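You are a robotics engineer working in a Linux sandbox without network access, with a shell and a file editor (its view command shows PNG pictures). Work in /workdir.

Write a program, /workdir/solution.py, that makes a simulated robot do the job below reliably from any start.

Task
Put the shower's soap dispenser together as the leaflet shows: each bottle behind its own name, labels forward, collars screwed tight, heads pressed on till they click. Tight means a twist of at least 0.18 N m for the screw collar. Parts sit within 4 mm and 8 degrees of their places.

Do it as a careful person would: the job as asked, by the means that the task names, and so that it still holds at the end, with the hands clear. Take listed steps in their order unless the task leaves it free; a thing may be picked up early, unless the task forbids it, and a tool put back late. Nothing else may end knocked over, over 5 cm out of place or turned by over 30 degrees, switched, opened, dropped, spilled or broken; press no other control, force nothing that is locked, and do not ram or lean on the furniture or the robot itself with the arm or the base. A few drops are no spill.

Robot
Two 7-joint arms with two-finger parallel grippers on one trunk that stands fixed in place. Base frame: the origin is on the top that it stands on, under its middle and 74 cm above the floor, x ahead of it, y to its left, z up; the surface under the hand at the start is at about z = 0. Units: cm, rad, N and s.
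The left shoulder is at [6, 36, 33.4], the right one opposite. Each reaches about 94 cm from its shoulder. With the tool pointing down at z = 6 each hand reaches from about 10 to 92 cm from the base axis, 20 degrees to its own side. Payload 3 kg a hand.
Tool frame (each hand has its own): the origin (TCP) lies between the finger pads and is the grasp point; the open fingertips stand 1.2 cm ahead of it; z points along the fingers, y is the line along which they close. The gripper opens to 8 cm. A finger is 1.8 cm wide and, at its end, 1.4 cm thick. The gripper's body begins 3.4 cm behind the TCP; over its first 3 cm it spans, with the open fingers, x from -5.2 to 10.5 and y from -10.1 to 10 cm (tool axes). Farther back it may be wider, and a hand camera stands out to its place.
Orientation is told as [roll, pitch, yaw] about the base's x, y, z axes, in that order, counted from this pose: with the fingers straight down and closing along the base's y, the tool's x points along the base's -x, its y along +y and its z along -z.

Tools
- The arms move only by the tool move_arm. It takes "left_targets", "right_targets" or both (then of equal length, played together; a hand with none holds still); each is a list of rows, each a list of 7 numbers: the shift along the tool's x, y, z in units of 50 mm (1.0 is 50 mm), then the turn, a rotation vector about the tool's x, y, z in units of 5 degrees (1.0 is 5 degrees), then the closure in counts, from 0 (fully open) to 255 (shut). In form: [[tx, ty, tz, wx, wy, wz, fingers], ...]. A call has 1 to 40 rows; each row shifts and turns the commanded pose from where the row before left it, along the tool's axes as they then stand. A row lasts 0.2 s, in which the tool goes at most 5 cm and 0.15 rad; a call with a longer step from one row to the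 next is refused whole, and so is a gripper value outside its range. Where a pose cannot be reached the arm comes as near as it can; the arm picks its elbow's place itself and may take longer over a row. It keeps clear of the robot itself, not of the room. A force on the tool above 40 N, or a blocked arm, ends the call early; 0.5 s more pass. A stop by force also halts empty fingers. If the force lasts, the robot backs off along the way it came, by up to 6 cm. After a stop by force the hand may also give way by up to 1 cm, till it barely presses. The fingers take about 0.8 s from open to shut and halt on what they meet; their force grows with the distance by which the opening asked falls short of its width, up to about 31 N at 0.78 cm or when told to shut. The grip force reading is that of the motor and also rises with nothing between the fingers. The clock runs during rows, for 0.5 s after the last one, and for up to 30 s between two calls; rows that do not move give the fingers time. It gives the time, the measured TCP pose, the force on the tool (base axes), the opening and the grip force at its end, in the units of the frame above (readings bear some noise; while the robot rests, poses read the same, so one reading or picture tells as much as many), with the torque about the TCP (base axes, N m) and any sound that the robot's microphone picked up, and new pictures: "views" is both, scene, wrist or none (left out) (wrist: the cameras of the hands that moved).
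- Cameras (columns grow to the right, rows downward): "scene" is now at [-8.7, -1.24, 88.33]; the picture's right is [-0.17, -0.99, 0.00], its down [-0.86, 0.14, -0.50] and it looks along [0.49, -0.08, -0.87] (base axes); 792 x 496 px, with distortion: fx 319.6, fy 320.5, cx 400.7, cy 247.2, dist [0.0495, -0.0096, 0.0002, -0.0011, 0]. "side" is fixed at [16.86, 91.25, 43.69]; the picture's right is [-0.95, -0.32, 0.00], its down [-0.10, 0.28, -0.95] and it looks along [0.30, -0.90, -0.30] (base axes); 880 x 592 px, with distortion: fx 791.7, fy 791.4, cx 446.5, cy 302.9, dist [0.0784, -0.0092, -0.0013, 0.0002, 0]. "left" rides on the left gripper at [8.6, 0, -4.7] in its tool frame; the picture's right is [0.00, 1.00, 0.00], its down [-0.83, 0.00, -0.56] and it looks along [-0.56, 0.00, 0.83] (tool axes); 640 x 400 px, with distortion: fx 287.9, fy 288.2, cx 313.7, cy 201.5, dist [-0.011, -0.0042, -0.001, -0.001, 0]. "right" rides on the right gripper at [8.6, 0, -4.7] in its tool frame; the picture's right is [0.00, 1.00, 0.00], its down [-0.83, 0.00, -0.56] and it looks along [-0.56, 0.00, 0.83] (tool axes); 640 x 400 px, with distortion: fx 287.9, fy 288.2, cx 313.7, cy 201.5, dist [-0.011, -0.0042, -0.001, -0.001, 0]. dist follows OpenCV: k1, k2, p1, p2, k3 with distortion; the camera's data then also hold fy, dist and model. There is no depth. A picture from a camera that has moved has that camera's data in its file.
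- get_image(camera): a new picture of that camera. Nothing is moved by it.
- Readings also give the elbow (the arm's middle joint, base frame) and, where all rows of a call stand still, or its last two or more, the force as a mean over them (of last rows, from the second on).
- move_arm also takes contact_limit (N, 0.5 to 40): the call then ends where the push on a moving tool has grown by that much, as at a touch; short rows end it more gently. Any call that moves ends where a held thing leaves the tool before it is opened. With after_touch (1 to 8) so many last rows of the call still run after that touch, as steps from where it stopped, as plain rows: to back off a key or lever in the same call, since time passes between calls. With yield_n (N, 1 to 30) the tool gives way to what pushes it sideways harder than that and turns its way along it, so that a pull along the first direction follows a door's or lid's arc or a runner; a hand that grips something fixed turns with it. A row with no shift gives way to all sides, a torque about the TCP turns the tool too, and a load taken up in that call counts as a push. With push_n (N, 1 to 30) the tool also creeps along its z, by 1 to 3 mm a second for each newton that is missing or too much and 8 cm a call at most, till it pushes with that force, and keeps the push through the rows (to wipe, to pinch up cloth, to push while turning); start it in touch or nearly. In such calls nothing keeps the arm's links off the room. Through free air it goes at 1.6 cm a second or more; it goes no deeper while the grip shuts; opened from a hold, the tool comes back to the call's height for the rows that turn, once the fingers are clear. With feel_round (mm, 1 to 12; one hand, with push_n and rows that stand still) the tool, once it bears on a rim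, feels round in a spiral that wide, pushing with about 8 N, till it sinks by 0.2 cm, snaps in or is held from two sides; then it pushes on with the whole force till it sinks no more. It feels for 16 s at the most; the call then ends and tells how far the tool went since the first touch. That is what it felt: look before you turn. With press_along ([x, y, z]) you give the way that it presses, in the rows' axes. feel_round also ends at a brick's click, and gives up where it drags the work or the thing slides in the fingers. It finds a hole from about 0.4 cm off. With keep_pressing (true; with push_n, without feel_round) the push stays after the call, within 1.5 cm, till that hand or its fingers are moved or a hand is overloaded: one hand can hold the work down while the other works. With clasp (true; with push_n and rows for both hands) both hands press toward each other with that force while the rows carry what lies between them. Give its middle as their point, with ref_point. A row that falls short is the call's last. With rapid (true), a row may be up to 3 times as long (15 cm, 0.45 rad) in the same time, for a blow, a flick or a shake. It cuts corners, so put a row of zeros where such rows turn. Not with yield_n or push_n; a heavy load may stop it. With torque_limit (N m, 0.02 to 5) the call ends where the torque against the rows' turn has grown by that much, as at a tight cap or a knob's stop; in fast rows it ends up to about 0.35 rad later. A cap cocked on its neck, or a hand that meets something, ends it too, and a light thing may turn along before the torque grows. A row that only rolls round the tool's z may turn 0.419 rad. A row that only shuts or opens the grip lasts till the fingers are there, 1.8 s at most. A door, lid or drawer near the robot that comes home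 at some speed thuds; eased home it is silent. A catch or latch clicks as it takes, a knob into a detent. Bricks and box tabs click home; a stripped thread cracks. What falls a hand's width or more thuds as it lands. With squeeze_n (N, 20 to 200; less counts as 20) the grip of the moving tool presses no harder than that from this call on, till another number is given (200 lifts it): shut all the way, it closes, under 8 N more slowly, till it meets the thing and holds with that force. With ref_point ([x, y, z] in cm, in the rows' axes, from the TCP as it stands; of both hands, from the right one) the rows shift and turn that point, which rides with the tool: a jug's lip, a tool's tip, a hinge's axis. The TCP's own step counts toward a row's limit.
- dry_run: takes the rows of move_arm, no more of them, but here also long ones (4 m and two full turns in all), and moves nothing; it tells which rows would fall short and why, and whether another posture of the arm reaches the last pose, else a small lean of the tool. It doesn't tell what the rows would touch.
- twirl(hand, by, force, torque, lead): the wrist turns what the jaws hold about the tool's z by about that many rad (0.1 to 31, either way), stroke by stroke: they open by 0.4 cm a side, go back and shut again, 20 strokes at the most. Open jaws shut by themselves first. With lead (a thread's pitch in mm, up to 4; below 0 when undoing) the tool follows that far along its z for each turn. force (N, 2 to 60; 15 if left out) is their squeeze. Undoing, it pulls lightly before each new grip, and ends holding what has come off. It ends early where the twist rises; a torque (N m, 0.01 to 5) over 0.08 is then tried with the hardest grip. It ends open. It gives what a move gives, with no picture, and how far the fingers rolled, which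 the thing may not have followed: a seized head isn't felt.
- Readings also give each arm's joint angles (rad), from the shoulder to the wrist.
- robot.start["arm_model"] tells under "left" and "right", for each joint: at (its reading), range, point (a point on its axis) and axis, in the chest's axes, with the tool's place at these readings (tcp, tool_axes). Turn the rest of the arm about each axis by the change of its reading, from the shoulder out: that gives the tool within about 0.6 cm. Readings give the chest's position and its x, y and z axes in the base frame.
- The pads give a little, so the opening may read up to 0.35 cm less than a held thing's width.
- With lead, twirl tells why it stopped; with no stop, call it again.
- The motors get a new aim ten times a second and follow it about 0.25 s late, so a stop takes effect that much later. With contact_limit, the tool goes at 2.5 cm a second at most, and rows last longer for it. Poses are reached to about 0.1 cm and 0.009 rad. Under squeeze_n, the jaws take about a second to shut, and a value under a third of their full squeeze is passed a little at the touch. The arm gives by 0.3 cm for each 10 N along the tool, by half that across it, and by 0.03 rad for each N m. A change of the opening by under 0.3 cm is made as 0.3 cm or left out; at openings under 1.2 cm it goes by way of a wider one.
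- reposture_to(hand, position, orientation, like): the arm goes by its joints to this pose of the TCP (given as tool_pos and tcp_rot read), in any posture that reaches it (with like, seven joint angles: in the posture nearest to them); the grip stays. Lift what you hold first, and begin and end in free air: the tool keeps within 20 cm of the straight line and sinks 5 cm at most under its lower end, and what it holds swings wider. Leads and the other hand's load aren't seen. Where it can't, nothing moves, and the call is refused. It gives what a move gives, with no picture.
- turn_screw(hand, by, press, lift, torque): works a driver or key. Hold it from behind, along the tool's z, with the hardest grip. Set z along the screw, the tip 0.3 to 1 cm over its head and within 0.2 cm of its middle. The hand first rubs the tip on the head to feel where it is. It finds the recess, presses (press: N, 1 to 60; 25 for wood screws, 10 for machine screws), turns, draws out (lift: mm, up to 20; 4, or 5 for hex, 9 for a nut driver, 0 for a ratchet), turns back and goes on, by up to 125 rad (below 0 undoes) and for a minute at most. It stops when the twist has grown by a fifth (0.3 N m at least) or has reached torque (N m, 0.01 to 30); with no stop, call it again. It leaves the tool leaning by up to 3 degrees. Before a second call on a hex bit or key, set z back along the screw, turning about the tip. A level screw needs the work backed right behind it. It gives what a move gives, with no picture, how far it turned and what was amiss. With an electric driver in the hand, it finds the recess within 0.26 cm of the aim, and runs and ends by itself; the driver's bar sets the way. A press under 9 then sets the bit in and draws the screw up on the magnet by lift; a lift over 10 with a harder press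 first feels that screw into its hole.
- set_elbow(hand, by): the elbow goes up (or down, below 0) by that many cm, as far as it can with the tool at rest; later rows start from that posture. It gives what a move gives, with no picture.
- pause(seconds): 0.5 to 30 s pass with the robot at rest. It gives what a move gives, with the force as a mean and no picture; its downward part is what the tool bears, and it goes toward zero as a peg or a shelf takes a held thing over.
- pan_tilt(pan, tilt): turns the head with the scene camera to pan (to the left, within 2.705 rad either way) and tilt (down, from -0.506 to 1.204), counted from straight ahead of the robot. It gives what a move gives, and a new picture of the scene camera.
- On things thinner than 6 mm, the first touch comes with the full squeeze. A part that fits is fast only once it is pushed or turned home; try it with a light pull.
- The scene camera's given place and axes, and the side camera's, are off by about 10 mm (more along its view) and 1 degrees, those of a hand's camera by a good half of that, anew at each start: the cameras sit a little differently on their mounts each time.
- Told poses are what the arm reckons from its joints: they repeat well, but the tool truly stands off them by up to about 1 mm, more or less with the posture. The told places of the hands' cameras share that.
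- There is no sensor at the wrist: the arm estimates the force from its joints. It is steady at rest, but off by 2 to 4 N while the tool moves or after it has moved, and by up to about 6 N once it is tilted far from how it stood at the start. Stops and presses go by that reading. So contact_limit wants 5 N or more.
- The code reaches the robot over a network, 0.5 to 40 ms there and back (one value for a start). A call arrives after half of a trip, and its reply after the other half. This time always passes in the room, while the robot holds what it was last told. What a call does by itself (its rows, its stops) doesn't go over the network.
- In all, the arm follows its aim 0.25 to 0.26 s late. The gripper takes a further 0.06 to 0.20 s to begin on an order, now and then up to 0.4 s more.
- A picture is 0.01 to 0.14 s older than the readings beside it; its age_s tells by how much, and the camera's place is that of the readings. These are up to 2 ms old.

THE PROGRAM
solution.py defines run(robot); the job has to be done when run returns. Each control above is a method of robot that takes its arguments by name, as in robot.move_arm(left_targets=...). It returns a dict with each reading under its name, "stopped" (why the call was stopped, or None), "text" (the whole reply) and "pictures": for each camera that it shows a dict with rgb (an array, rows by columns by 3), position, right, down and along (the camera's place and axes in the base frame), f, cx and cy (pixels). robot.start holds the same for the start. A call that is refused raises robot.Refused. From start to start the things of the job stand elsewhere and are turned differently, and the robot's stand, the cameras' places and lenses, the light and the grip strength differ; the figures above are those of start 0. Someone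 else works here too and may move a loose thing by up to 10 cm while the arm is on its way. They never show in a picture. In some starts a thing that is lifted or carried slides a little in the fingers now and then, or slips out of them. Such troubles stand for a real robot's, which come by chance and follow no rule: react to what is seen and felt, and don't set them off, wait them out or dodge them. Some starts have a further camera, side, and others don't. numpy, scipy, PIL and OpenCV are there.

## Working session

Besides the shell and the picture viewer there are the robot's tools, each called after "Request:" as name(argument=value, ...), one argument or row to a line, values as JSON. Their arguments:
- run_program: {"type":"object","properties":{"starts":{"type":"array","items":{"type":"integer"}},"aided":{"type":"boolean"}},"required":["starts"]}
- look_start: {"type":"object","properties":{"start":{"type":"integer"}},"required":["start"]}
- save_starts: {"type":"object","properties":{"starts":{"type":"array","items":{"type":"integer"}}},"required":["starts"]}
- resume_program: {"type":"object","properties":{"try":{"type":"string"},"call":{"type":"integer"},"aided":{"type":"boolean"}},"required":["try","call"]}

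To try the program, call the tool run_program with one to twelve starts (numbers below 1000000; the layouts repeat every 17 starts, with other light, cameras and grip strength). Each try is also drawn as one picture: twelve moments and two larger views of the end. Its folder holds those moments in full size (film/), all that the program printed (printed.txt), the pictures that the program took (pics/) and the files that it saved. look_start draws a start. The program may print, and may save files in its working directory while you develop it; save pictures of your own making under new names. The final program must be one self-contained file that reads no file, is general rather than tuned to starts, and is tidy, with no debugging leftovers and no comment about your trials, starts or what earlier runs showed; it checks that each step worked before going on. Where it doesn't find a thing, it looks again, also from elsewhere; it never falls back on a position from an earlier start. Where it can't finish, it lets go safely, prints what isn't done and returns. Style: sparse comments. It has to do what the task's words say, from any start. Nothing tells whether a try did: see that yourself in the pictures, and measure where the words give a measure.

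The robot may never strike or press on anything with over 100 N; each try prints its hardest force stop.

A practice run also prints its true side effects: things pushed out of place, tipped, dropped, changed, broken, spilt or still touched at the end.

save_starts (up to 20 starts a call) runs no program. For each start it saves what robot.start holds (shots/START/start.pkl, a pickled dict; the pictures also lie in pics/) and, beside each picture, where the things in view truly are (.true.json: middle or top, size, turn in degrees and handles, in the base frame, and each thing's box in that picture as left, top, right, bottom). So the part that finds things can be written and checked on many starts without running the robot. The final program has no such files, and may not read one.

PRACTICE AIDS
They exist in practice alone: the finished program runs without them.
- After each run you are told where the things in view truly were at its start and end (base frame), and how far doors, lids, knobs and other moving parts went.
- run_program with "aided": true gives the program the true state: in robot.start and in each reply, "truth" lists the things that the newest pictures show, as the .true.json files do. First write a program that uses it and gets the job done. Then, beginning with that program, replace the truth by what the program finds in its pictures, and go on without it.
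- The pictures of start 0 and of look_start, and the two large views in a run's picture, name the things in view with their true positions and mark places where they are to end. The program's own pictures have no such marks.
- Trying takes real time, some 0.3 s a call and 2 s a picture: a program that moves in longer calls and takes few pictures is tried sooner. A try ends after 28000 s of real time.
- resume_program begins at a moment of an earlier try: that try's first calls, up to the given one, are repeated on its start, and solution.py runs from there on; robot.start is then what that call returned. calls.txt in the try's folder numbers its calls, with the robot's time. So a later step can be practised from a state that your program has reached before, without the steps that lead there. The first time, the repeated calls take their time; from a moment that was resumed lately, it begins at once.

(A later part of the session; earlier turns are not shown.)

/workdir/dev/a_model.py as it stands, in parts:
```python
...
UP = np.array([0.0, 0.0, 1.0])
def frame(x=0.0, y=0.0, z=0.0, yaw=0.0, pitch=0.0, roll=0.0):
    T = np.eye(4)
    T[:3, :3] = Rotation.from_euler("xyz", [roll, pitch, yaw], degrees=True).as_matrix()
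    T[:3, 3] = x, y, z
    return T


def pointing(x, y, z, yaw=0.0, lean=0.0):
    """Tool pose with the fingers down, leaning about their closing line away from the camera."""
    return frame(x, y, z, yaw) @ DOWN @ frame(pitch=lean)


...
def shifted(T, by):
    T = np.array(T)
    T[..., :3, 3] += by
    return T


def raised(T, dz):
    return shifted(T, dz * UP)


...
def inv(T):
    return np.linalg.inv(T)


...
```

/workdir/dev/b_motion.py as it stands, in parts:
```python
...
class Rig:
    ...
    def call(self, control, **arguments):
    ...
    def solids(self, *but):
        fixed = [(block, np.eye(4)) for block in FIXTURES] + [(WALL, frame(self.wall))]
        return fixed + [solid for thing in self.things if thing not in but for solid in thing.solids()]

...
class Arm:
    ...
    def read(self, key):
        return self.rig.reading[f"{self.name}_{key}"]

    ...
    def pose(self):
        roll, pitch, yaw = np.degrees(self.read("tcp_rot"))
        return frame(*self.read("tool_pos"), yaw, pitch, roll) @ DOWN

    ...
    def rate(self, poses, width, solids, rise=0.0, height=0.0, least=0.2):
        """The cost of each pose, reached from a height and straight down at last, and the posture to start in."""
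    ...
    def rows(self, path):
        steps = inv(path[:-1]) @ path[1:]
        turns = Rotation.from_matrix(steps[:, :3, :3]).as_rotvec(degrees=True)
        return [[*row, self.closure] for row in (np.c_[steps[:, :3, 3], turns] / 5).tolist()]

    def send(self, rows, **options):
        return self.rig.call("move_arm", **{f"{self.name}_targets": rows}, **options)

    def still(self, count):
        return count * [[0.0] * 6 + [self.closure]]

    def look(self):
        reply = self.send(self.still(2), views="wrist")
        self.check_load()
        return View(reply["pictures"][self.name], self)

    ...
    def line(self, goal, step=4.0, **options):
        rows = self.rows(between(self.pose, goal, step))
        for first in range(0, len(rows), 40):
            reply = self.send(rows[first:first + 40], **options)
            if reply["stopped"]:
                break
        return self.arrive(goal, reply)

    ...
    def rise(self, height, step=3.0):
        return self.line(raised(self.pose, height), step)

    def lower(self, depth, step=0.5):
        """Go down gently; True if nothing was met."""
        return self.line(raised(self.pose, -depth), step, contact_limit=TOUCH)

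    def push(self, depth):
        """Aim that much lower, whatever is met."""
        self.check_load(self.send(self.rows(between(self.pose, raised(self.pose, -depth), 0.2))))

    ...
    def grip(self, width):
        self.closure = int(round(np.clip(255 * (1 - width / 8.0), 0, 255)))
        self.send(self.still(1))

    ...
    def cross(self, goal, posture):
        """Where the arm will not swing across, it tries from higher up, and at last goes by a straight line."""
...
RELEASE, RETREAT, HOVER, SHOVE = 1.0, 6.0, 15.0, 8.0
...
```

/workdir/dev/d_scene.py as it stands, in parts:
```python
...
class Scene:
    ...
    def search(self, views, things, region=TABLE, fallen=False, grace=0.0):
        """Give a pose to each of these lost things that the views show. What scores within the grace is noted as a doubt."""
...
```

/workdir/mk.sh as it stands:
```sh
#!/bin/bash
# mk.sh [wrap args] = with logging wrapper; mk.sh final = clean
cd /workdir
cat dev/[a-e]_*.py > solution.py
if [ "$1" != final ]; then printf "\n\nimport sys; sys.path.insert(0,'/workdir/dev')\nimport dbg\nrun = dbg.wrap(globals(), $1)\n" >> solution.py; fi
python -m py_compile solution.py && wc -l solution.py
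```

Request:
resume_program(
  try="027_start38",
  call=419,
  aided=true,
)

```text
start 38: the program ran to its end; ended at 930 s after 25 calls; force stops 0; side effects: pump head2 is still touched; picture: runs/038_start38/film.png
truly, at the start (base frame, cm): dispenser caddy middle [39.5, -15.0, 1.8], turned -90.0 degrees; drip tray middle [25.7, -17.1, 1.1], turned 86.0 degrees; green dispenser bottle middle [44.6, 14.6, 6.1], turned 123.0 degrees; dip pump middle [50.2, -35.8, 8.8], turned -95.0 degrees; orange dispenser bottle middle [36.4, 14.7, 6.1], turned -99.0 degrees; dip pump middle [49.7, -41.8, 8.8], turned -95.0 degrees; blue dispenser bottle middle [31.9, 5.4, 6.1], turned -58.0 degrees; dip pump middle [49.2, -47.8, 8.8], turned -95.0 degrees; screw collar middle [32.8, -31.9, 1.0], turned -3.0 degrees; pump head middle [21.5, -31.6, 1.1], turned -119.0 degrees; screw collar middle [40.7, -37.2, 1.0], turned 98.0 degrees; pump head middle [26.5, -37.4, 1.1], turned -73.0 degrees; screw collar middle [38.5, -44.1, 1.0], turned 94.0 degrees; pump head middle [26.7, -47.0, 1.1], turned -93.0 degrees; leaflet middle [64.4, 1.1, 13.3], turned -100.0 degrees; pump stand middle [49.7, -41.8, 6.1], turned -95.0 degrees
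truly, at the end (base frame, cm): dispenser caddy middle [39.5, -15.0, 1.8], turned -90.0 degrees; drip tray middle [36.1, -14.9, 3.9], turned 90.0 degrees; green dispenser bottle middle [42.2, -7.1, 8.4], turned -90.0 degrees; dip pump middle [42.3, -22.8, 9.8], turned -73.0 degrees; orange dispenser bottle middle [42.3, -15.0, 7.1], turned -91.0 degrees; dip pump middle [42.3, -15.0, 9.8], turned -64.0 degrees; blue dispenser bottle middle [42.3, -22.8, 7.1], turned -90.0 degrees; dip pump middle [42.2, -7.1, 11.1], turned -44.0 degrees; screw collar middle [42.2, -7.1, 14.0], turned 6.0 degrees; pump head middle [21.5, -31.6, 1.1], turned -119.0 degrees; screw collar middle [42.3, -15.0, 12.7], turned 122.0 degrees; pump head middle [26.5, -37.4, 1.1], turned -73.0 degrees; screw collar middle [42.3, -22.8, 12.7], turned 121.0 degrees; pump head middle [40.6, -7.2, 19.3], turned -89.0 degrees; leaflet middle [64.4, 1.1, 13.3], turned -100.0 degrees; pump stand middle [49.7, -41.8, 6.1], turned -95.0 degrees
```

```bash
cd /workdir && grep PRINT runs/038_start38/log.txt | cut -c1-260
```

```text
[ 905.8 c3] PRINT in (-0.45, 0) [41.88 -7.19 19.02] F [1.1, -1.5, 1.8] rel 96.0 bo [42.4, -7.1, 7.1] -90/0 pu [42.4, -7.2, 9.8] -44/0 co [42.4, -7.1, 12.7] 6/0 he [40.3, -7.2, 18.2] -89/0
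[ 907.6 c5] PRINT    up [41.82 -7.18 20.36] F [0.7, -1.8, 0.7] rel 96.0 bo [42.4, -7.1, 7.1] -90/0 pu [42.4, -7.2, 9.8] -44/0 co [42.4, -7.1, 12.7] 6/0 he [40.2, -7.1, 19.6] -89/0
[ 911.2 c8] PRINT in (-0.35, 0) [41.96 -7.19 19.01] F [0.9, -1.2, 4.0] rel 96.0 bo [42.4, -7.1, 7.1] -90/0 pu [42.4, -7.1, 9.8] -44/0 co [42.4, -7.1, 12.7] 6/0 he [40.4, -7.1, 18.2] -89/0
[ 913.0 c10] PRINT    up [41.94 -7.22 20.14] F [0.7, -0.5, 0.0] rel 96.0 bo [42.4, -7.1, 7.1] -90/0 pu [42.4, -7.2, 9.8] -44/0 co [42.4, -7.1, 12.7] 6/0 he [40.3, -7.2, 19.4] -89/0
[ 916.8 c13] PRINT in (-0.25, 0) [42.05 -7.2  19.01] F [1.7, -1.3, 0.4] rel 96.0 bo [42.4, -7.1, 7.1] -90/0 pu [42.3, -7.2, 9.8] -44/0 co [42.4, -7.1, 12.7] 6/0 he [40.5, -7.2, 18.2] -89/0
[ 918.6 c15] PRINT    up [42.03 -7.2  20.43] F [0.9, -1.9, -0.5] rel 96.0 bo [42.4, -7.1, 7.1] -90/0 pu [42.3, -7.2, 9.8] -44/0 co [42.4, -7.1, 12.7] 6/0 he [40.4, -7.1, 19.7] -89/0
[ 922.6 c18] PRINT in (-0.15, 0) [42.13 -7.19 19.01] F [0.2, -2.1, -0.4] rel 96.0 bo [42.4, -7.1, 7.1] -90/0 pu [42.4, -7.2, 9.8] -44/0 co [42.4, -7.1, 12.7] 6/0 he [40.6, -7.1, 18.2] -89/1
[ 924.4 c20] PRINT    up [42.08 -7.23 20.42] F [0.8, 0.1, -1.1] rel 96.0 bo [42.4, -7.1, 7.1] -90/0 pu [42.4, -7.2, 9.8] -44/0 co [42.4, -7.1, 12.7] 6/0 he [40.5, -7.2, 19.6] -89/1
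[ 928.0 c23] PRINT in (-0.05, 0) [42.29 -7.21 18.87] F [2.5, 0.1, 4.6] rel 96.0 bo [42.2, -7.1, 7.1] -90/0 pu [42.2, -7.1, 9.8] -44/0 co [42.2, -7.1, 12.7] 6/0 he [40.7, -7.2, 18.1] -89/1
[ 929.9 c25] PRINT    up [42.22 -7.2  20.14] F [1.0, 1.2, -1.7] rel 96.0 bo [42.2, -7.1, 8.4] -90/0 pu [42.2, -7.1, 11.1] -44/0 co [42.2, -7.1, 14.0] 6/0 he [40.6, -7.2, 19.3] -89/1
```

```bash
cd /workdir && cat > dev/x2.py <<'EOF'
self.leave=lambda:None
arm=rig.arms[1];arm.closure=255;T0=arm.pose;p=T0[:2,3]
def tru():
    return {t['name'].split()[-1]:t for t in rig.reading.get('truth',[]) if np.hypot(t['centre'][0]-p[0],t['centre'][1]-p[1])<3.5 and 'caddy' not in t['name']}
def say(tag):
    F=arm.read('contact_force');arm.look();T=tru()
    log(f"PRINT {tag} {arm.pose[:3,3].round(2)} F {F} {arm.read('torque')} rel {(T['collar']['yaw']-T['bottle']['yaw'])%360}",*[f"{n[:2]} {t['centre']} {t['yaw']:.0f}/{t['tilt']}" for n,t in T.items()])
arm.line(shifted(T0,(.1,.08,0)),1.0)
arm.lower(1.315,0.2);say('in');arm.push(.25);say('push');T1=arm.pose;C=frame(42.4,-7.15,17)
for a in (15,-15,40,-40,0):
    arm.line(C@frame(yaw=a)@inv(C)@T1,1.0);say(f'yaw {a}')
for r in (.4,.7,1.0):
  for a in (0,180,90,270):
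    arm.line(shifted(T1,r*frame(yaw=a)[:3,0]),.2,contact_limit=12);say(f'side {r} {a}')
arm.line(T1,.3)
for k in ('pitch','roll'):
  for a in (4,-4,0):
    arm.line(C@frame(**{k:a})@inv(C)@T1,1.0);say(f'{k} {a}')
EOF
./mk.sh "resume=('027_start38',105,open('/workdir/dev/x2.py').read())"
```

```text
1794 solution.py
```

Request:
resume_program(
  try="027_start38",
  call=419,
  aided=true,
)

```text
start 38: the program ran to its end; ended at 906 s after 4 calls; force stops 0; side effects: pump head2 is still touched; picture: runs/039_start38/film.png
truly, at the start (base frame, cm): dispenser caddy middle [39.5, -15.0, 1.8], turned -90.0 degrees; drip tray middle [25.7, -17.1, 1.1], turned 86.0 degrees; green dispenser bottle middle [44.6, 14.6, 6.1], turned 123.0 degrees; dip pump middle [50.2, -35.8, 8.8], turned -95.0 degrees; orange dispenser bottle middle [36.4, 14.7, 6.1], turned -99.0 degrees; dip pump middle [49.7, -41.8, 8.8], turned -95.0 degrees; blue dispenser bottle middle [31.9, 5.4, 6.1], turned -58.0 degrees; dip pump middle [49.2, -47.8, 8.8], turned -95.0 degrees; screw collar middle [32.8, -31.9, 1.0], turned -3.0 degrees; pump head middle [21.5, -31.6, 1.1], turned -119.0 degrees; screw collar middle [40.7, -37.2, 1.0], turned 98.0 degrees; pump head middle [26.5, -37.4, 1.1], turned -73.0 degrees; screw collar middle [38.5, -44.1, 1.0], turned 94.0 degrees; pump head middle [26.7, -47.0, 1.1], turned -93.0 degrees; leaflet middle [64.4, 1.1, 13.3], turned -100.0 degrees; pump stand middle [49.7, -41.8, 6.1], turned -95.0 degrees
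truly, at the end (base frame, cm): dispenser caddy middle [39.5, -15.0, 1.8], turned -90.0 degrees; drip tray middle [36.1, -14.9, 3.9], turned 90.0 degrees; green dispenser bottle middle [42.4, -7.1, 7.1], turned -90.0 degrees; dip pump middle [42.3, -22.8, 9.8], turned -73.0 degrees; orange dispenser bottle middle [42.3, -15.0, 7.1], turned -91.0 degrees; dip pump middle [42.3, -15.0, 9.8], turned -64.0 degrees; blue dispenser bottle middle [42.3, -22.8, 7.1], turned -90.0 degrees; dip pump middle [42.4, -7.1, 9.8], turned -44.0 degrees; screw collar middle [42.4, -7.0, 12.8], turned 6.0 degrees; pump head middle [21.5, -31.6, 1.1], turned -119.0 degrees; screw collar middle [42.3, -15.0, 12.7], turned 122.0 degrees; pump head middle [26.5, -37.4, 1.1], turned -73.0 degrees; screw collar middle [42.3, -22.8, 12.7], turned 120.0 degrees; pump head middle [40.9, -7.1, 18.1], turned -89.0 degrees; leaflet middle [64.4, 1.1, 13.3], turned -100.0 degrees; pump stand middle [49.7, -41.8, 6.1], turned -95.0 degrees
Traceback (most recent call last):
  File "/workdir/dev/dbg.py", line 147, in run
    try: inner(robot)
         ~~~~~^^^^^^^
  File "solution.py", line 1786, in run
    job.run()
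    ~~~~~~~^^
  File "/workdir/dev/dbg.py", line 136, in again
    exec(code,dict(g,self=self,sc=sc,rig=rig,log=log));log('RESUME DONE')
    ~~~~^^^^^^^^^^^^^^^^^^^^^^^^^^^^^^^^^^^^^^^^^^^^^^
  File "<string>", line 9, in <module>
  File "/workdir/dev/dbg.py", line 79, in push2
    r=push(self,d);log(f"  push z {self.load.pose[2,3]:.2f} F {self.read('contact_force')}");return r
                                   ^^^^^^^^^^^^^^
AttributeError: 'NoneType' object has no attribute 'pose'
```

```bash
cd /workdir && grep PRINT runs/039_start38/log.txt | cut -c15-260
```

```text
INT in [42.45 -7.15 18.92] F [1.9, -1.4, 4.0] [0.05, 0.16, 0.36] rel 96.0 bo [42.4, -7.1, 7.1] -90/0 pu [42.3, -7.1, 9.8] -44/0 co [42.4, -7.1, 12.8] 6/0 he [40.9, -7.1, 18.2] -89/0
```

```bash
cd /workdir && sed -i 's/arm.push(.25)/arm.rise(-.25)/' dev/x2.py && ./mk.sh "resume=('027_start38',105,open('/workdir/dev/x2.py').read())"
```

```text
1794 solution.py
```

Request:
resume_program(
  try="027_start38",
  call=419,
  aided=true,
)

```text
start 38: the program ran to its end; ended at 965 s after 52 calls; force stops 0; side effects: pump head2 is still touched; picture: runs/040_start38/film.png
truly, at the start (base frame, cm): dispenser caddy middle [39.5, -15.0, 1.8], turned -90.0 degrees; drip tray middle [25.7, -17.1, 1.1], turned 86.0 degrees; green dispenser bottle middle [44.6, 14.6, 6.1], turned 123.0 degrees; dip pump middle [50.2, -35.8, 8.8], turned -95.0 degrees; orange dispenser bottle middle [36.4, 14.7, 6.1], turned -99.0 degrees; dip pump middle [49.7, -41.8, 8.8], turned -95.0 degrees; blue dispenser bottle middle [31.9, 5.4, 6.1], turned -58.0 degrees; dip pump middle [49.2, -47.8, 8.8], turned -95.0 degrees; screw collar middle [32.8, -31.9, 1.0], turned -3.0 degrees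; pump head middle [21.5, -31.6, 1.1], turned -119.0 degrees; screw collar middle [40.7, -37.2, 1.0], turned 98.0 degrees; pump head middle [26.5, -37.4, 1.1], turned -73.0 degrees; screw collar middle [38.5, -44.1, 1.0], turned 94.0 degrees; pump head middle [26.7, -47.0, 1.1], turned -93.0 degrees; leaflet middle [64.4, 1.1, 13.3], turned -100.0 degrees; pump stand middle [49.7, -41.8, 6.1], turned -95.0 degrees
truly, at the end (base frame, cm): dispenser caddy middle [39.5, -15.0, 1.8], turned -90.0 degrees; drip tray middle [36.1, -14.9, 3.9], turned 90.0 degrees; green dispenser bottle middle [42.3, -7.1, 7.2], turned -90.0 degrees; dip pump middle [42.3, -22.8, 9.8], turned -73.0 degrees; orange dispenser bottle middle [42.3, -15.0, 7.1], turned -91.0 degrees; dip pump middle [42.3, -15.0, 9.8], turned -64.0 degrees; blue dispenser bottle middle [42.3, -22.8, 7.1], turned -90.0 degrees; dip pump middle [42.3, -7.1, 9.9], turned -44.0 degrees; screw collar middle [42.3, -7.1, 12.9], turned 6.0 degrees; pump head middle [21.5, -31.6, 1.1], turned -119.0 degrees; screw collar middle [42.3, -15.0, 12.7], turned 122.0 degrees; pump head middle [26.5, -37.4, 1.1], turned -73.0 degrees; screw collar middle [42.3, -22.8, 12.7], turned 121.0 degrees; pump head middle [40.8, -7.1, 18.1], turned -89.0 degrees; leaflet middle [64.4, 1.1, 13.3], turned -100.0 degrees; pump stand middle [49.7, -41.8, 6.1], turned -95.0 degrees
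```

```bash
cd /workdir && grep PRINT runs/040_start38/log.txt | cut -c19-260
```

```text
in [42.45 -7.15 18.93] F [1.9, -1.0, 3.5] [0.09, 0.2, 0.35] rel 96.0 bo [42.4, -7.1, 7.1] -90/0 pu [42.3, -7.1, 9.8] -44/0 co [42.4, -7.1, 12.8] 6/0 he [40.9, -7.1, 18.2] -89/0
push [42.47 -7.13 18.79] F [1.7, -3.5, 6.7] [0.14, 0.29, 0.28] rel 96.0 bo [42.4, -7.1, 7.1] -90/0 pu [42.3, -7.1, 9.8] -44/0 co [42.4, -7.0, 12.8] 6/0 he [40.9, -7.1, 18.0] -89/0
yaw 15 [42.47 -7.17 18.75] F [2.0, -0.7, 5.0] [-0.16, 0.12, 0.13] rel 96.0 bo [42.4, -7.1, 7.1] -90/0 pu [42.3, -7.1, 9.8] -44/0 co [42.4, -7.1, 12.7] 6/0 he [40.9, -7.5, 18.0] -74/0
yaw -15 [42.45 -7.12 18.74] F [1.4, -2.7, 2.7] [0.12, 0.24, 0.11] rel 96.0 bo [42.4, -7.1, 7.1] -90/1 pu [42.4, -7.1, 9.8] -44/1 co [42.4, -7.0, 12.8] 6/1 he [40.9, -6.7, 18.0] -104/0
 yaw 40 [42.46 -7.09 18.74] F [1.1, -2.0, 4.1] [0.11, 0.04, 0.06] rel 96.0 bo [42.4, -7.1, 7.1] -90/0 pu [42.3, -7.1, 9.8] -44/0 co [42.4, -7.1, 12.8] 6/0 he [41.2, -8.1, 17.9] -49/0
 yaw -40 [42.36 -7.27 18.68] F [0.3, 0.0, -1.3] [-0.03, 0.24, 0.26] rel 96.0 bo [42.3, -7.1, 7.1] -91/0 pu [42.3, -7.2, 9.8] -46/0 co [42.3, -7.1, 12.8] 5/0 he [41.2, -6.2, 17.9] -128/0
 yaw 0 [42.5  -7.08 18.79] F [0.4, -1.5, 1.1] [0.0, 0.06, 0.16] rel 96.0 bo [42.3, -7.1, 7.2] -89/1 pu [42.3, -7.1, 9.8] -43/1 co [42.4, -7.0, 12.8] 7/1 he [40.9, -7.0, 18.0] -89/0
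 side 0.4 0 [42.94 -7.14 18.83] F [0.4, -1.4, 2.7] [-0.09, 0.15, 0.19] rel 96.0 bo [42.5, -7.1, 7.2] -89/2 pu [42.6, -7.1, 9.9] -44/2 co [42.7, -7.1, 12.8] 7/2 he [41.3, -7.1, 18.1] -89/0
 side 0.4 180 [42.07 -7.11 18.78] F [1.3, -0.2, 3.2] [0.14, 0.13, 0.14] rel 96.0 bo [42.2, -7.1, 7.2] -90/1 pu [42.1, -7.1, 9.8] -44/1 co [42.1, -7.0, 12.8] 6/1 he [40.5, -7.1, 18.0] -89/0
 side 0.4 90 [42.41 -6.73 18.8 ] F [0.9, -0.2, 2.9] [-0.13, 0.14, 0.17] rel 96.0 bo [42.3, -7.0, 7.2] -90/2 pu [42.3, -6.9, 9.9] -44/2 co [42.3, -6.8, 12.8] 6/2 he [40.8, -6.7, 18.0] -89/0
 side 0.4 270 [42.52 -7.5  18.77] F [0.4, 0.0, 1.3] [0.05, 0.28, 0.19] rel 96.0 bo [42.3, -7.3, 7.1] -90/1 pu [42.3, -7.3, 9.8] -44/1 co [42.4, -7.3, 12.8] 6/1 he [40.9, -7.4, 18.0] -89/0
 side 0.7 0 [43.21 -7.16 18.86] F [-1.2, -1.4, 4.6] [-0.08, 0.02, 0.16] rel 96.0 bo [42.6, -7.1, 7.2] -90/3 pu [42.7, -7.1, 9.9] -44/3 co [42.9, -7.1, 12.9] 6/3 he [41.6, -7.1, 18.1] -89/0
 side 0.7 180 [41.77 -7.13 18.84] F [1.6, -1.3, 2.5] [0.23, 0.06, 0.05] rel 96.0 bo [42.1, -7.1, 7.2] -90/3 pu [42.0, -7.1, 9.9] -44/3 co [41.8, -7.0, 12.9] 6/3 he [40.2, -7.1, 18.1] -89/0
 side 0.7 90 [42.45 -6.43 18.83] F [1.2, -2.6, 3.1] [0.04, 0.15, 0.16] rel 96.0 bo [42.3, -6.9, 7.2] -90/3 pu [42.3, -6.8, 9.9] -44/3 co [42.3, -6.5, 12.9] 6/3 he [40.8, -6.4, 18.1] -89/0
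 side 0.7 270 [42.41 -7.77 18.79] F [3.0, 0.2, 4.3] [0.0, 0.34, 0.22] rel 96.0 bo [42.3, -7.4, 7.2] -90/2 pu [42.3, -7.5, 9.9] -44/2 co [42.3, -7.6, 12.8] 6/2 he [40.8, -7.7, 18.0] -89/0
 side 1.0 0 [43.54 -7.24 18.83] F [-1.3, -1.3, 4.9] [-0.17, 0.08, 0.23] rel 96.0 bo [42.7, -7.2, 7.3] -90/5 pu [42.9, -7.2, 10.0] -44/5 co [43.1, -7.1, 12.9] 6/5 he [42.0, -7.2, 18.1] -89/0
 side 1.0 180 [41.56 -7.15 18.84] F [2.6, -2.7, 8.1] [0.23, 0.16, 0.21] rel 96.0 bo [42.0, -7.1, 7.2] -90/4 pu [41.9, -7.1, 9.9] -44/4 co [41.7, -7.0, 12.9] 6/4 he [40.0, -7.1, 18.0] -89/1
 side 1.0 90 [42.39 -6.15 18.8 ] F [1.4, -1.7, 7.3] [-0.15, 0.09, 0.34] rel 96.0 bo [42.3, -6.8, 7.3] -90/5 pu [42.3, -6.7, 10.0] -44/5 co [42.3, -6.3, 12.9] 6/5 he [40.8, -6.1, 18.0] -89/0
 side 1.0 270 [42.4  -8.   18.74] F [1.4, -0.6, 4.6] [0.15, 0.31, 0.1] rel 96.0 bo [42.3, -7.4, 7.2] -90/3 pu [42.3, -7.6, 9.9] -44/3 co [42.3, -7.7, 12.8] 6/3 he [40.8, -8.0, 18.0] -89/0
 pitch 4 [42.61 -7.1  18.67] F [0.1, 0.1, -1.8] [0.0, 0.12, 0.23] rel 96.0 bo [42.3, -7.1, 7.1] -90/1 pu [42.3, -7.1, 9.8] -44/1 co [42.3, -7.0, 12.8] 6/1 he [41.0, -7.1, 18.0] -89/4
 pitch -4 [42.34 -7.15 18.8 ] F [0.7, -1.5, -2.2] [0.17, 0.13, 0.11] rel 96.0 bo [42.4, -7.1, 7.2] -90/0 pu [42.4, -7.1, 9.9] -44/0 co [42.3, -7.1, 12.9] 6/0 he [40.8, -7.1, 17.9] -89/4
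 pitch 0 [42.4  -7.11 18.77] F [0.7, -0.9, -1.2] [0.0, 0.09, 0.09] rel 96.0 bo [42.3, -7.1, 7.2] -90/0 pu [42.3, -7.1, 9.9] -44/0 co [42.3, -7.1, 12.8] 6/0 he [40.8, -7.1, 18.0] -89/0
 roll 4 [42.5  -7.29 18.78] F [2.0, -0.8, -1.9] [0.01, 0.25, 0.19] rel 96.0 bo [42.3, -7.1, 7.2] -90/0 pu [42.4, -7.1, 9.9] -44/0 co [42.4, -7.1, 12.9] 6/0 he [40.9, -7.2, 18.0] -89/4
 roll -4 [42.52 -7.01 18.76] F [1.2, -1.2, -0.9] [0.03, -0.06, 0.15] rel 96.0 bo [42.4, -7.2, 7.2] -90/1 pu [42.4, -7.1, 9.9] -44/1 co [42.4, -7.1, 12.8] 6/1 he [40.9, -7.0, 18.0] -89/4
 roll 0 [42.42 -7.13 18.8 ] F [2.0, -0.3, -1.7] [0.02, 0.06, 0.14] rel 96.0 bo [42.3, -7.1, 7.2] -90/0 pu [42.3, -7.1, 9.9] -44/0 co [42.3, -7.1, 12.9] 6/0 he [40.8, -7.1, 18.1] -89/0
```

```bash
cd /workdir && cat > dev/x2.py <<'EOF'
self.leave=lambda:None
rng=np.random.default_rng(2)
arm=rig.arms[1];arm.closure=255;T0=arm.pose;p=T0[:2,3]
def tru():
    return {t['name'].split()[-1]:t for t in rig.reading.get('truth',[]) if np.hypot(t['centre'][0]-p[0],t['centre'][1]-p[1])<3.5 and 'caddy' not in t['name']}
def say(tag):
    F=arm.read('contact_force');arm.look();T=tru()
    log(f"PRINT {tag} {arm.pose[:3,3].round(2)} F {F} rel {(T['collar']['yaw']-T['bottle']['yaw'])%360}",*[f"{n[:2]} {t['centre']} {t['yaw']:.0f}/{t['tilt']}" for n,t in T.items()]);return T
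left=rig.arms[0];b=sc.bottles['green']
tools=np.array([pointing(42.4,-6.2,z,yaw,lean) for z in (6.5,8) for yaw in (90,270) for lean in (65,75,85,-65,-75)])
tools=tools[tools[:,1,2]<0];back=np.array([t@frame(z=-8) for t in tools])
costs,post=left.rate(back,8.0,rig.solids(),0,HOVER);c2=left.rate(tools,8.0,rig.solids())[0];i=(costs+c2).argmin();log('PRINT',costs,c2)
left.cross(back[i],post[i]);left.grip(8.0);left.line(tools[i],1.0,contact_limit=8);T=say('ready')
for n in range(60):
    off=rng.uniform(.15,.3)*frame(yaw=rng.uniform(0,360))[:3,0];c=np.array(T['pump']['centre'][:2]+[0])
    arm.line(shifted(T0,off+(c-T0[:3,3])*[1,1,0]+(.05,0,0)),1.0)
    if n%2: rig.call('pause',seconds=20)
    arm.lower(1.315,0.2);say(f'in {off[:2].round(2)}')
    arm.line(shifted(T0,(.15,.1,-1.35)),.3)
    left.grip(0.0);arm.rise(1.5,.5);left.grip(8.0);arm.look();T=tru()
    if T['bottle']['centre'][2]>7.6 or abs(T['head']['centre'][2]-arm.pose[2,3]+.75)>.3: say('stuck');break
EOF
./mk.sh "resume=('027_start38',105,open('/workdir/dev/x2.py').read())"
```

```text
1794 solution.py
```

Request:
resume_program(
  try="027_start38",
  call=419,
  aided=true,
)

```text
start 38: the program ran to its end; ended at 1191 s after 125 calls; force stops 0; side effects: pump head2 is still touched; picture: runs/041_start38/film.png
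truly, at the start (base frame, cm): dispenser caddy middle [39.5, -15.0, 1.8], turned -90.0 degrees; drip tray middle [25.7, -17.1, 1.1], turned 86.0 degrees; green dispenser bottle middle [44.6, 14.6, 6.1], turned 123.0 degrees; dip pump middle [50.2, -35.8, 8.8], turned -95.0 degrees; orange dispenser bottle middle [36.4, 14.7, 6.1], turned -99.0 degrees; dip pump middle [49.7, -41.8, 8.8], turned -95.0 degrees; blue dispenser bottle middle [31.9, 5.4, 6.1], turned -58.0 degrees; dip pump middle [49.2, -47.8, 8.8], turned -95.0 degrees; screw collar middle [32.8, -31.9, 1.0], turned -3.0 degrees; pump head middle [21.5, -31.6, 1.1], turned -119.0 degrees; screw collar middle [40.7, -37.2, 1.0], turned 98.0 degrees; pump head middle [26.5, -37.4, 1.1], turned -73.0 degrees; screw collar middle [38.5, -44.1, 1.0], turned 94.0 degrees; pump head middle [26.7, -47.0, 1.1], turned -93.0 degrees; leaflet middle [64.4, 1.1, 13.3], turned -100.0 degrees; pump stand middle [49.7, -41.8, 6.1], turned -95.0 degrees
truly, at the end (base frame, cm): dispenser caddy middle [39.5, -15.0, 1.8], turned -90.0 degrees; drip tray middle [36.1, -14.9, 3.9], turned 90.0 degrees; green dispenser bottle middle [42.3, -7.2, 7.1], turned -90.0 degrees; dip pump middle [42.3, -22.8, 9.8], turned -73.0 degrees; orange dispenser bottle middle [42.3, -15.0, 7.1], turned -91.0 degrees; dip pump middle [42.3, -15.0, 9.8], turned -64.0 degrees; blue dispenser bottle middle [42.3, -22.8, 7.1], turned -90.0 degrees; dip pump middle [42.3, -7.3, 9.8], turned -12.0 degrees; screw collar middle [42.3, -7.2, 12.8], turned 42.0 degrees; pump head middle [21.5, -31.6, 1.1], turned -119.0 degrees; screw collar middle [42.3, -15.0, 12.7], turned 122.0 degrees; pump head middle [26.5, -37.4, 1.1], turned -73.0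 degrees; screw collar middle [42.3, -22.8, 12.7], turned 121.0 degrees; pump head middle [40.7, -7.1, 20.2], turned -86.0 degrees; leaflet middle [64.4, 1.1, 13.3], turned -100.0 degrees; pump stand middle [49.7, -41.8, 6.1], turned -95.0 degrees
```

```bash
cd /workdir && grep PRINT runs/041_start38/log.txt | cut -c19-220
```

```text
[2.73656788 2.75524694 3.25835135 2.73827874        inf 2.71452675
ready [42.28 -7.22 20.07] F [0.3, -0.4, 0.2] rel 96.0 bo [42.4, -7.1, 7.1] -90/0 pu [42.4, -7.2, 9.8] -44/0 co [42.4, -7.1, 12.7] 6/0 he [40.7, -7.2, 19.3] -89/0
in [-0.06  0.18] [42.39 -7.03 18.96] F [0.4, -2.8, 1.5] rel 96.0 bo [42.4, -7.1, 7.1] -90/0 pu [42.3, -7.1, 9.8] -44/0 co [42.3, -7.1, 12.8] 6/0 he [40.8, -7.0, 18.2] -89/0
 in [0.23 0.15] [42.61 -7.03 19.03] F [1.7, -0.8, -0.5] rel 96.0 bo [42.3, -7.1, 7.1] -90/0 pu [42.3, -7.2, 9.8] -45/0 co [42.3, -7.1, 12.7] 6/0 he [41.0, -7.0, 18.3] -89/0
 in [-0.03 -0.24] [42.39 -7.46 18.85] F [-0.4, -0.4, 5.1] rel 96.0 bo [42.3, -7.2, 7.1] -90/0 pu [42.3, -7.3, 9.8] -44/0 co [42.3, -7.3, 12.8] 6/0 he [40.8, -7.4, 18.1] -89/0
 in [0.17 0.06] [42.64 -7.2  19.01] F [0.2, -0.8, 0.3] rel 96.0 bo [42.4, -7.2, 7.1] -90/0 pu [42.4, -7.3, 9.8] -44/0 co [42.4, -7.2, 12.7] 6/0 he [41.1, -7.1, 18.2] -89/0
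 in [-0.11 -0.16] [42.37 -7.36 18.87] F [-1.1, -0.1, 3.4] rel 96.0 bo [42.3, -7.2, 7.1] -90/0 pu [42.3, -7.3, 9.8] -44/0 co [42.3, -7.2, 12.7] 6/0 he [40.8, -7.3, 18.1] -89/0
 in [0.14 0.19] [42.46 -7.01 19.01] F [-0.2, -1.9, -0.5] rel 96.0 bo [42.4, -7.2, 7.1] -90/0 pu [42.3, -7.2, 9.8] -44/0 co [42.4, -7.2, 12.7] 6/0 he [40.9, -7.0, 18.2] -89/0
 in [-0.1  -0.19] [42.37 -7.3  18.86] F [1.1, 1.1, 2.3] rel 96.0 bo [42.3, -7.2, 7.1] -90/0 pu [42.3, -7.2, 9.8] -44/0 co [42.3, -7.2, 12.7] 6/0 he [40.8, -7.3, 18.1] -89/1
 in [-0.14 -0.16] [42.33 -7.29 18.89] F [2.0, -1.6, 2.7] rel 97.0 bo [42.2, -7.2, 7.1] -90/0 pu [42.3, -7.2, 9.8] -44/0 co [42.2, -7.2, 12.7] 7/0 he [40.8, -7.3, 18.1] -89/2
 in [-0.12 -0.27] [42.44 -7.46 19.01] F [1.3, 0.4, 0.1] rel 97.0 bo [42.4, -7.2, 7.1] -90/0 pu [42.4, -7.2, 9.8] -44/0 co [42.4, -7.2, 12.7] 7/0 he [40.8, -7.4, 18.2] -88/1
 in [0.08 0.19] [42.6  -6.96 19.02] F [2.2, 0.4, 0.4] rel 97.0 bo [42.4, -7.2, 7.1] -90/0 pu [42.4, -7.2, 9.8] -44/0 co [42.4, -7.2, 12.7] 7/0 he [41.0, -6.9, 18.2] -88/2
 in [-0.2  -0.01] [42.26 -7.22 19.02] F [2.0, -0.7, -0.9] rel 97.0 bo [42.4, -7.2, 7.1] -90/0 pu [42.4, -7.2, 9.8] -44/0 co [42.4, -7.2, 12.7] 7/0 he [40.7, -7.2, 18.2] -88/2
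T in [ 0.05 -0.28] [42.47 -7.39 18.87] F [2.2, 0.1, 3.2] rel 97.0 bo [42.3, -7.2, 7.1] -89/0 pu [42.4, -7.3, 9.8] -43/0 co [42.3, -7.3, 12.7] 8/0 he [40.9, -7.4, 18.1] -88/2
T in [ 0.18 -0.09] [42.74 -7.29 18.87] F [0.1, -0.9, 0.7] rel 97.0 bo [42.4, -7.2, 7.1] -90/1 pu [42.5, -7.2, 9.8] -44/1 co [42.5, -7.2, 12.8] 7/1 he [41.1, -7.3, 18.1] -88/1
T in [-0.08 -0.21] [42.4  -7.4  18.75] F [-0.1, -0.2, -2.4] rel 131.0 bo [42.9, -6.7, 7.9] -89/9 pu [43.3, -6.4, 10.6] -15/9 co [43.6, -6.1, 13.5] 42/9 he [40.7, -7.4, 18.9] -86/2
T stuck [42.38 -7.14 20.12] F [1.2, 0.4, -1.1] rel 132.0 bo [42.3, -7.2, 7.1] -90/0 pu [42.3, -7.3, 9.8] -12/0 co [42.3, -7.2, 12.8] 42/0 he [40.7, -7.1, 20.2] -86/2
```

```bash
cd /workdir && cat > dev/x3.py <<'EOF'
self.leave=lambda:None
rng=np.random.default_rng(2)
arm=rig.arms[1];arm.closure=255;T0=raised(arm.pose,2)
def err(G): return ' '.join(f'{x:+.2f}' for x in (arm.pose-G)[:3,3])
for mode in ('plain','forward','rel'):
  for n in range(6):
    arm.line(shifted(T0,2.5*frame(yaw=60*n)[:3,0]+2.4*UP),2.0);out=[];bias=np.zeros(3)
    for h in (2.4,1.5,1.0,0.6):
        G=raised(T0,h)
        if mode=='rel' and h<2: arm.lower(arm.pose[2,3]-G[2,3],.2)
        elif h<2: arm.line(shifted(G,-bias),.2,contact_limit=6)
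        else: arm.line(G,2.5)
        if mode=='forward' and h<2: bias=bias+(arm.pose-G)[:3,3]*[1,1,0]
        out.append(err(G))
    arm.send(arm.still(2));out.append(err(G));arm.send(arm.still(2));out.append(err(G))
    log('PRINT',mode,' | '.join(out))
EOF
./mk.sh "resume=('027_start38',105,open('/workdir/dev/x3.py').read())"
```

```text
1794 solution.py
```

Request:
resume_program(
  try="027_start38",
  call=419,
)

```text
start 38: the program ran to its end; ended at 1033 s after 126 calls; force stops 0; side effects: pump head2 is still touched; picture: runs/042_start38/film.png
truly, at the start (base frame, cm): dispenser caddy middle [39.5, -15.0, 1.8], turned -90.0 degrees; drip tray middle [25.7, -17.1, 1.1], turned 86.0 degrees; green dispenser bottle middle [44.6, 14.6, 6.1], turned 123.0 degrees; dip pump middle [50.2, -35.8, 8.8], turned -95.0 degrees; orange dispenser bottle middle [36.4, 14.7, 6.1], turned -99.0 degrees; dip pump middle [49.7, -41.8, 8.8], turned -95.0 degrees; blue dispenser bottle middle [31.9, 5.4, 6.1], turned -58.0 degrees; dip pump middle [49.2, -47.8, 8.8], turned -95.0 degrees; screw collar middle [32.8, -31.9, 1.0], turned -3.0 degrees; pump head middle [21.5, -31.6, 1.1], turned -119.0 degrees; screw collar middle [40.7, -37.2, 1.0], turned 98.0 degrees; pump head middle [26.5, -37.4, 1.1], turned -73.0 degrees; screw collar middle [38.5, -44.1, 1.0], turned 94.0 degrees; pump head middle [26.7, -47.0, 1.1], turned -93.0 degrees; leaflet middle [64.4, 1.1, 13.3], turned -100.0 degrees; pump stand middle [49.7, -41.8, 6.1], turned -95.0 degrees
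truly, at the end (base frame, cm): dispenser caddy middle [39.5, -15.0, 1.8], turned -90.0 degrees; drip tray middle [36.1, -14.9, 3.9], turned 90.0 degrees; green dispenser bottle middle [42.4, -7.1, 7.1], turned -90.0 degrees; dip pump middle [42.3, -22.8, 9.8], turned -73.0 degrees; orange dispenser bottle middle [42.3, -15.0, 7.1], turned -91.0 degrees; dip pump middle [42.3, -15.0, 9.8], turned -64.0 degrees; blue dispenser bottle middle [42.3, -22.8, 7.1], turned -90.0 degrees; dip pump middle [42.4, -7.2, 9.8], turned -44.0 degrees; screw collar middle [42.4, -7.1, 12.7], turned 6.0 degrees; pump head middle [21.5, -31.6, 1.1], turned -119.0 degrees; screw collar middle [42.3, -15.0, 12.7], turned 122.0 degrees; pump head middle [26.5, -37.4, 1.1], turned -73.0 degrees; screw collar middle [42.3, -22.8, 12.7], turned 120.0 degrees; pump head middle [40.7, -7.1, 21.8], turned -89.0 degrees; leaflet middle [64.4, 1.1, 13.3], turned -100.0 degrees; pump stand middle [49.7, -41.8, 6.1], turned -95.0 degrees
```

```bash
cd /workdir && grep PRINT runs/042_start38/log.txt | cut -c19-220
```

```text
plain +0.02 +0.03 +0.00 | -0.02 -0.06 -0.02 | -0.02 -0.02 -0.01 | +0.01 +0.08 +0.02 | +0.01 +0.07 +0.03 | +0.01 +0.07 +0.03
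 plain +0.01 +0.00 -0.01 | +0.06 +0.04 +0.05 | -0.05 -0.06 -0.03 | +0.06 +0.00 -0.01 | +0.04 -0.01 -0.01 | +0.04 +0.00 -0.02
 plain +0.02 -0.12 +0.06 | -0.02 +0.00 -0.04 | +0.02 +0.11 -0.01 | -0.02 -0.03 +0.04 | -0.02 -0.04 +0.05 | -0.02 -0.04 +0.05
 plain +0.06 -0.06 +0.05 | -0.05 +0.06 +0.00 | +0.05 +0.05 +0.02 | -0.07 -0.07 -0.06 | -0.05 -0.06 -0.04 | -0.06 -0.06 -0.05
 plain +0.00 +0.05 -0.02 | +0.03 -0.03 +0.05 | -0.07 -0.01 -0.01 | +0.08 +0.04 +0.06 | +0.08 +0.04 +0.06 | +0.08 +0.04 +0.06
 plain +0.04 +0.04 +0.06 | +0.01 +0.01 -0.09 | +0.00 +0.01 +0.04 | -0.06 +0.02 +0.04 | -0.05 -0.01 +0.05 | -0.05 -0.01 +0.04
 forward +0.03 -0.01 +0.00 | -0.06 +0.00 +0.00 | +0.10 -0.02 -0.05 | -0.06 +0.05 -0.02 | -0.05 +0.02 +0.03 | -0.06 +0.02 +0.03
 forward -0.01 +0.00 -0.03 | +0.00 -0.03 -0.01 | +0.01 +0.05 +0.00 | +0.00 +0.03 +0.01 | +0.01 +0.03 +0.03 | +0.01 +0.03 +0.02
 forward -0.03 -0.02 +0.00 | -0.02 +0.01 +0.03 | +0.12 +0.00 +0.00 | -0.15 +0.00 -0.01 | -0.14 +0.00 -0.00 | -0.14 +0.00 -0.00
 forward +0.02 -0.05 +0.03 | +0.02 +0.09 -0.02 | +0.04 -0.11 +0.09 | -0.08 +0.00 -0.02 | -0.08 +0.00 -0.02 | -0.08 +0.00 -0.02
 forward -0.06 +0.08 +0.01 | +0.02 -0.04 -0.02 | -0.05 +0.06 +0.03 | +0.01 -0.07 -0.00 | +0.05 -0.02 +0.02 | +0.05 -0.02 +0.02
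 forward +0.02 -0.07 -0.02 | -0.04 +0.06 +0.01 | +0.01 -0.10 -0.03 | +0.10 +0.05 +0.01 | +0.10 +0.04 +0.02 | +0.09 +0.04 +0.02
 rel -0.02 +0.02 +0.00 | +0.00 +0.00 -0.08 | -0.02 -0.01 +0.09 | -0.02 -0.04 -0.02 | -0.01 -0.04 -0.00 | -0.01 -0.04 -0.01
 rel -0.03 -0.04 -0.03 | +0.01 -0.01 -0.01 | -0.02 -0.04 +0.04 | -0.01 -0.06 -0.00 | -0.01 -0.06 +0.01 | -0.01 -0.06 -0.00
T rel +0.04 -0.03 -0.04 | +0.04 -0.08 -0.07 | +0.04 -0.07 +0.10 | +0.01 -0.02 +0.01 | +0.02 -0.02 +0.02 | +0.02 -0.02 +0.01
T rel +0.09 -0.09 +0.01 | +0.06 -0.08 -0.01 | +0.01 -0.06 -0.03 | +0.00 -0.06 -0.00 | +0.00 -0.07 -0.00 | +0.00 -0.07 -0.00
T rel +0.05 +0.11 -0.06 | +0.04 +0.08 +0.02 | -0.04 +0.04 +0.00 | -0.04 +0.03 +0.02 | -0.04 +0.03 +0.04 | -0.04 +0.03 +0.03
T rel +0.06 +0.02 +0.03 | +0.02 +0.03 +0.03 | +0.01 +0.03 +0.00 | +0.01 +0.02 +0.01 | +0.01 +0.02 +0.01 | +0.01 +0.02 +0.01
```

```bash
cd /workdir && cat > dev/t67.py <<'EOF'
import re,glob,sys,numpy as np
for d in sorted(sum((glob.glob(f'/workdir/runs/{p}_*/log.txt') for p in sys.argv[1:]),[])):
    L=open(d).read().split('\n');hd=pu=None;tk='';rows=[]
    for l in L:
        if '> take head' in l: tk=re.sub(r'.*take head (\w)\w+ .*lean (\d+).* w ([\d.]+).*',r'\1\2w\3',l);zs=[];first=True
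        m=re.search(r'turned head s([\d.]+) n(\d+).* err (\S+) (\S+) (\S+)',l)
        if m: hd=np.array([float(x) for x in m.groups()])
        m=re.search(r'see_part pump s([\d.]+) n(\d+).* err (\S+) (\S+)',l)
        if m: pu=np.array([float(x) for x in m.groups()])
        m=re.search(r'lowered head z (1[67][\d.]+)',l)
        if m:
            if first: rows.append([tk,f'n{pu[1]:.0f} s{pu[0]:.2f}',f'net {np.linalg.norm(pu[2:4]-hd[2:4]):.2f}',f'pu {pu[2:4]} he {hd[2:5]}']);first=False
            rows[-1].append(m.group(1))
    for r in rows: print(d.split('/')[-2],*r)
EOF
python dev/t67.py 027 028
```

```text
027_start34 l0w2.15 n35 s0.69 net 0.10 pu [0.05 0.05] he [0.15 0.08 0.01] 17.07
027_start34 r15w2.15 n0 s0.00 net 0.10 pu [ 0.05 -0.08] he [-0.    0.01  0.1 ] 17.10
027_start34 r30w2.15 n0 s0.00 net 0.30 pu [-0.14  0.24] he [0.11 0.08 0.01] 17.18 17.20 17.09
027_start35 l0w2.15 n42 s0.81 net 0.09 pu [-0.02 -0.  ] he [-0.04 -0.09 -0.01] 17.13
027_start35 l0w2.15 n24 s0.62 net 0.10 pu [0.   0.08] he [ 0.02 -0.02  0.01] 17.09
027_start35 l0w2.15 n24 s0.54 net 0.15 pu [-0.01  0.04] he [-0.05 -0.1  -0.01] 17.07
027_start36 r15w2.15 n59 s0.81 net 0.22 pu [0.02 0.02] he [ 0.09 -0.19 -0.02] 17.15 17.18
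027_start37 r15w2.15 n8 s1.00 net 0.03 pu [-0.03  0.02] he [-0.06  0.03  0.04] 17.05
027_start37 l0w2.15 n43 s0.81 net 0.19 pu [0.02 0.16] he [ 0.1  -0.01  0.05] 17.14 17.17 17.11
027_start38 r30w2.15 n0 s0.00 net 0.23 pu [-0.23 -0.01] he [-0.   -0.05  0.02] 17.09
027_start38 r30w2.15 n0 s0.00 net 0.07 pu [ 0.02 -0.05] he [-0.03 -0.    0.05] 17.09
027_start38 r45w2.15 n0 s0.00 net 0.15 pu [ 0.13 -0.04] he [ 0.01  0.05 -0.07] 17.07
027_start43 l0w2.15 n36 s0.60 net 0.04 pu [0.06 0.03] he [ 0.04 -0.01  0.03] 17.12
027_start43 r15w2.15 n0 s0.00 net 0.06 pu [0.09 0.  ] he [ 0.03 -0.02  0.09] 17.13 17.13
027_start43 r15w2.15 n6 s0.96 net 0.07 pu [0.   0.05] he [-0.   -0.02  0.09] 17.12
027_start45 r45w2.15 n0 s0.00 net 0.18 pu [-0.11  0.09] he [-0.06 -0.08  0.02] 17.09
027_start45 r45w2.15 n0 s0.00 net 0.20 pu [-0.21 -0.16] he [-0.03 -0.08 -0.03] 17.07
027_start45 r0w2.15 n38 s0.80 net 0.04 pu [-0.03  0.06] he [-0.03  0.02  0.07] 17.08
027_start49 l0w2.15 n33 s0.96 net 0.13 pu [-0.09 -0.07] he [-0.03  0.05  0.07] 17.08
027_start49 r45w2.15 n0 s0.00 net 0.09 pu [-0.1  -0.01] he [-0.08 -0.1  -0.05] 17.10
027_start49 r15w2.15 n14 s0.65 net 0.06 pu [-0.05 -0.08] he [-0.04 -0.02  0.06] 17.08
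028_start37 r15w2.15 n9 s1.00 net 0.01 pu [-0.06  0.06] he [-0.05  0.06  0.09] 17.09
028_start37 l0w2.15 n44 s0.85 net 0.18 pu [-0.04  0.14] he [ 0.1   0.02 -0.03] 17.05
028_start37 l30w2.15 n0 s0.00 net 0.05 pu [-0.03  0.08] he [-0.03  0.03  0.12] 17.10
028_start39 r30w2.15 n0 s0.00 net 0.04 pu [-0.06 -0.04] he [-0.02 -0.06  0.02] 17.06
028_start39 l15w2.15 n61 s0.66 net 0.13 pu [ 0.06 -0.07] he [-0.03  0.03  0.03] 17.06
028_start39 l15w2.15 n15 s0.99 net 0.02 pu [0.06 0.01] he [ 0.06 -0.01  0.02] 17.09
028_start40 l30w2.15 n0 s0.00 net 0.07 pu [-0.07  0.  ] he [0.   0.   0.15] 17.13 17.14 17.12
028_start40 l15w2.15 n56 s0.82 net 0.05 pu [ 0.01 -0.  ] he [-0.04 -0.02  0.02] 17.10
028_start40 r30w2.15 n0 s0.00 net 0.05 pu [-0.    0.07] he [-0.01  0.02  0.07] 17.09
028_start41 l0w2.15 n22 s0.45 net 0.08 pu [-0.01 -0.1 ] he [-0.02 -0.02  0.07] 17.06
028_start41 r15w2.15 n10 s1.00 net 0.08 pu [-0.04 -0.03] he [-0.03 -0.11  0.04] 17.08
028_start42 l0w2.15 n39 s0.74 net 0.08 pu [ 0.07 -0.06] he [-0.01 -0.04  0.06] 17.02
028_start42 l0w2.15 n29 s0.92 net 0.08 pu [ 0.03 -0.01] he [-0.05 -0.01  0.04] 17.08
028_start42 l30w2.15 n0 s0.00 net 0.20 pu [0.06 0.13] he [ 0.05 -0.07 -0.01] 17.07
028_start44 l30w2.15 n0 s0.00 net 0.09 pu [-0.02 -0.13] he [ 0.02 -0.05  0.02] 17.09
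028_start44 r30w2.15 n0 s0.00 net 0.10 pu [-0.08  0.01] he [-0.02 -0.07 -0.01] 17.08
028_start44 r45w2.15 n0 s0.00 net 0.27 pu [-0.2   0.08] he [ 0.01 -0.09  0.01] 17.04
028_start46 l0w2.15 n33 s0.88 net 0.01 pu [0.1  0.01] he [0.09 0.01 0.08] 17.06
028_start46 l0w2.15 n33 s0.59 net 0.09 pu [0.08 0.04] he [ 0.05 -0.05  0.04] 17.06 17.04
028_start46 l15w2.15 n7 s0.39 net 0.10 pu [ 0.05 -0.1 ] he [ 0.11 -0.02 -0.03] 17.04
028_start48 l15w2.15 n8 s1.00 net 0.07 pu [0.05 0.05] he [-0.02  0.03 -0.02] 17.11
028_start48 l15w2.15 n7 s0.94 net 0.05 pu [ 0.08 -0.06] he [ 0.06 -0.01 -0.02] 17.07
028_start48 l0w2.15 n38 s0.93 net 0.09 pu [-0.02 -0.05] he [0.01 0.03 0.11] 17.10
028_start50 l0w2.15 n27 s0.55 net 0.07 pu [ 0.04 -0.06] he [ 0.01 -0.12  0.09] 17.06
028_start50 l0w2.15 n26 s0.56 net 0.11 pu [ 0.04 -0.03] he [-0.03 -0.12  0.05] 17.09
028_start50 r0w2.15 n31 s0.69 net 0.11 pu [-0.04 -0.05] he [0.04 0.02 0.08] 17.06
```

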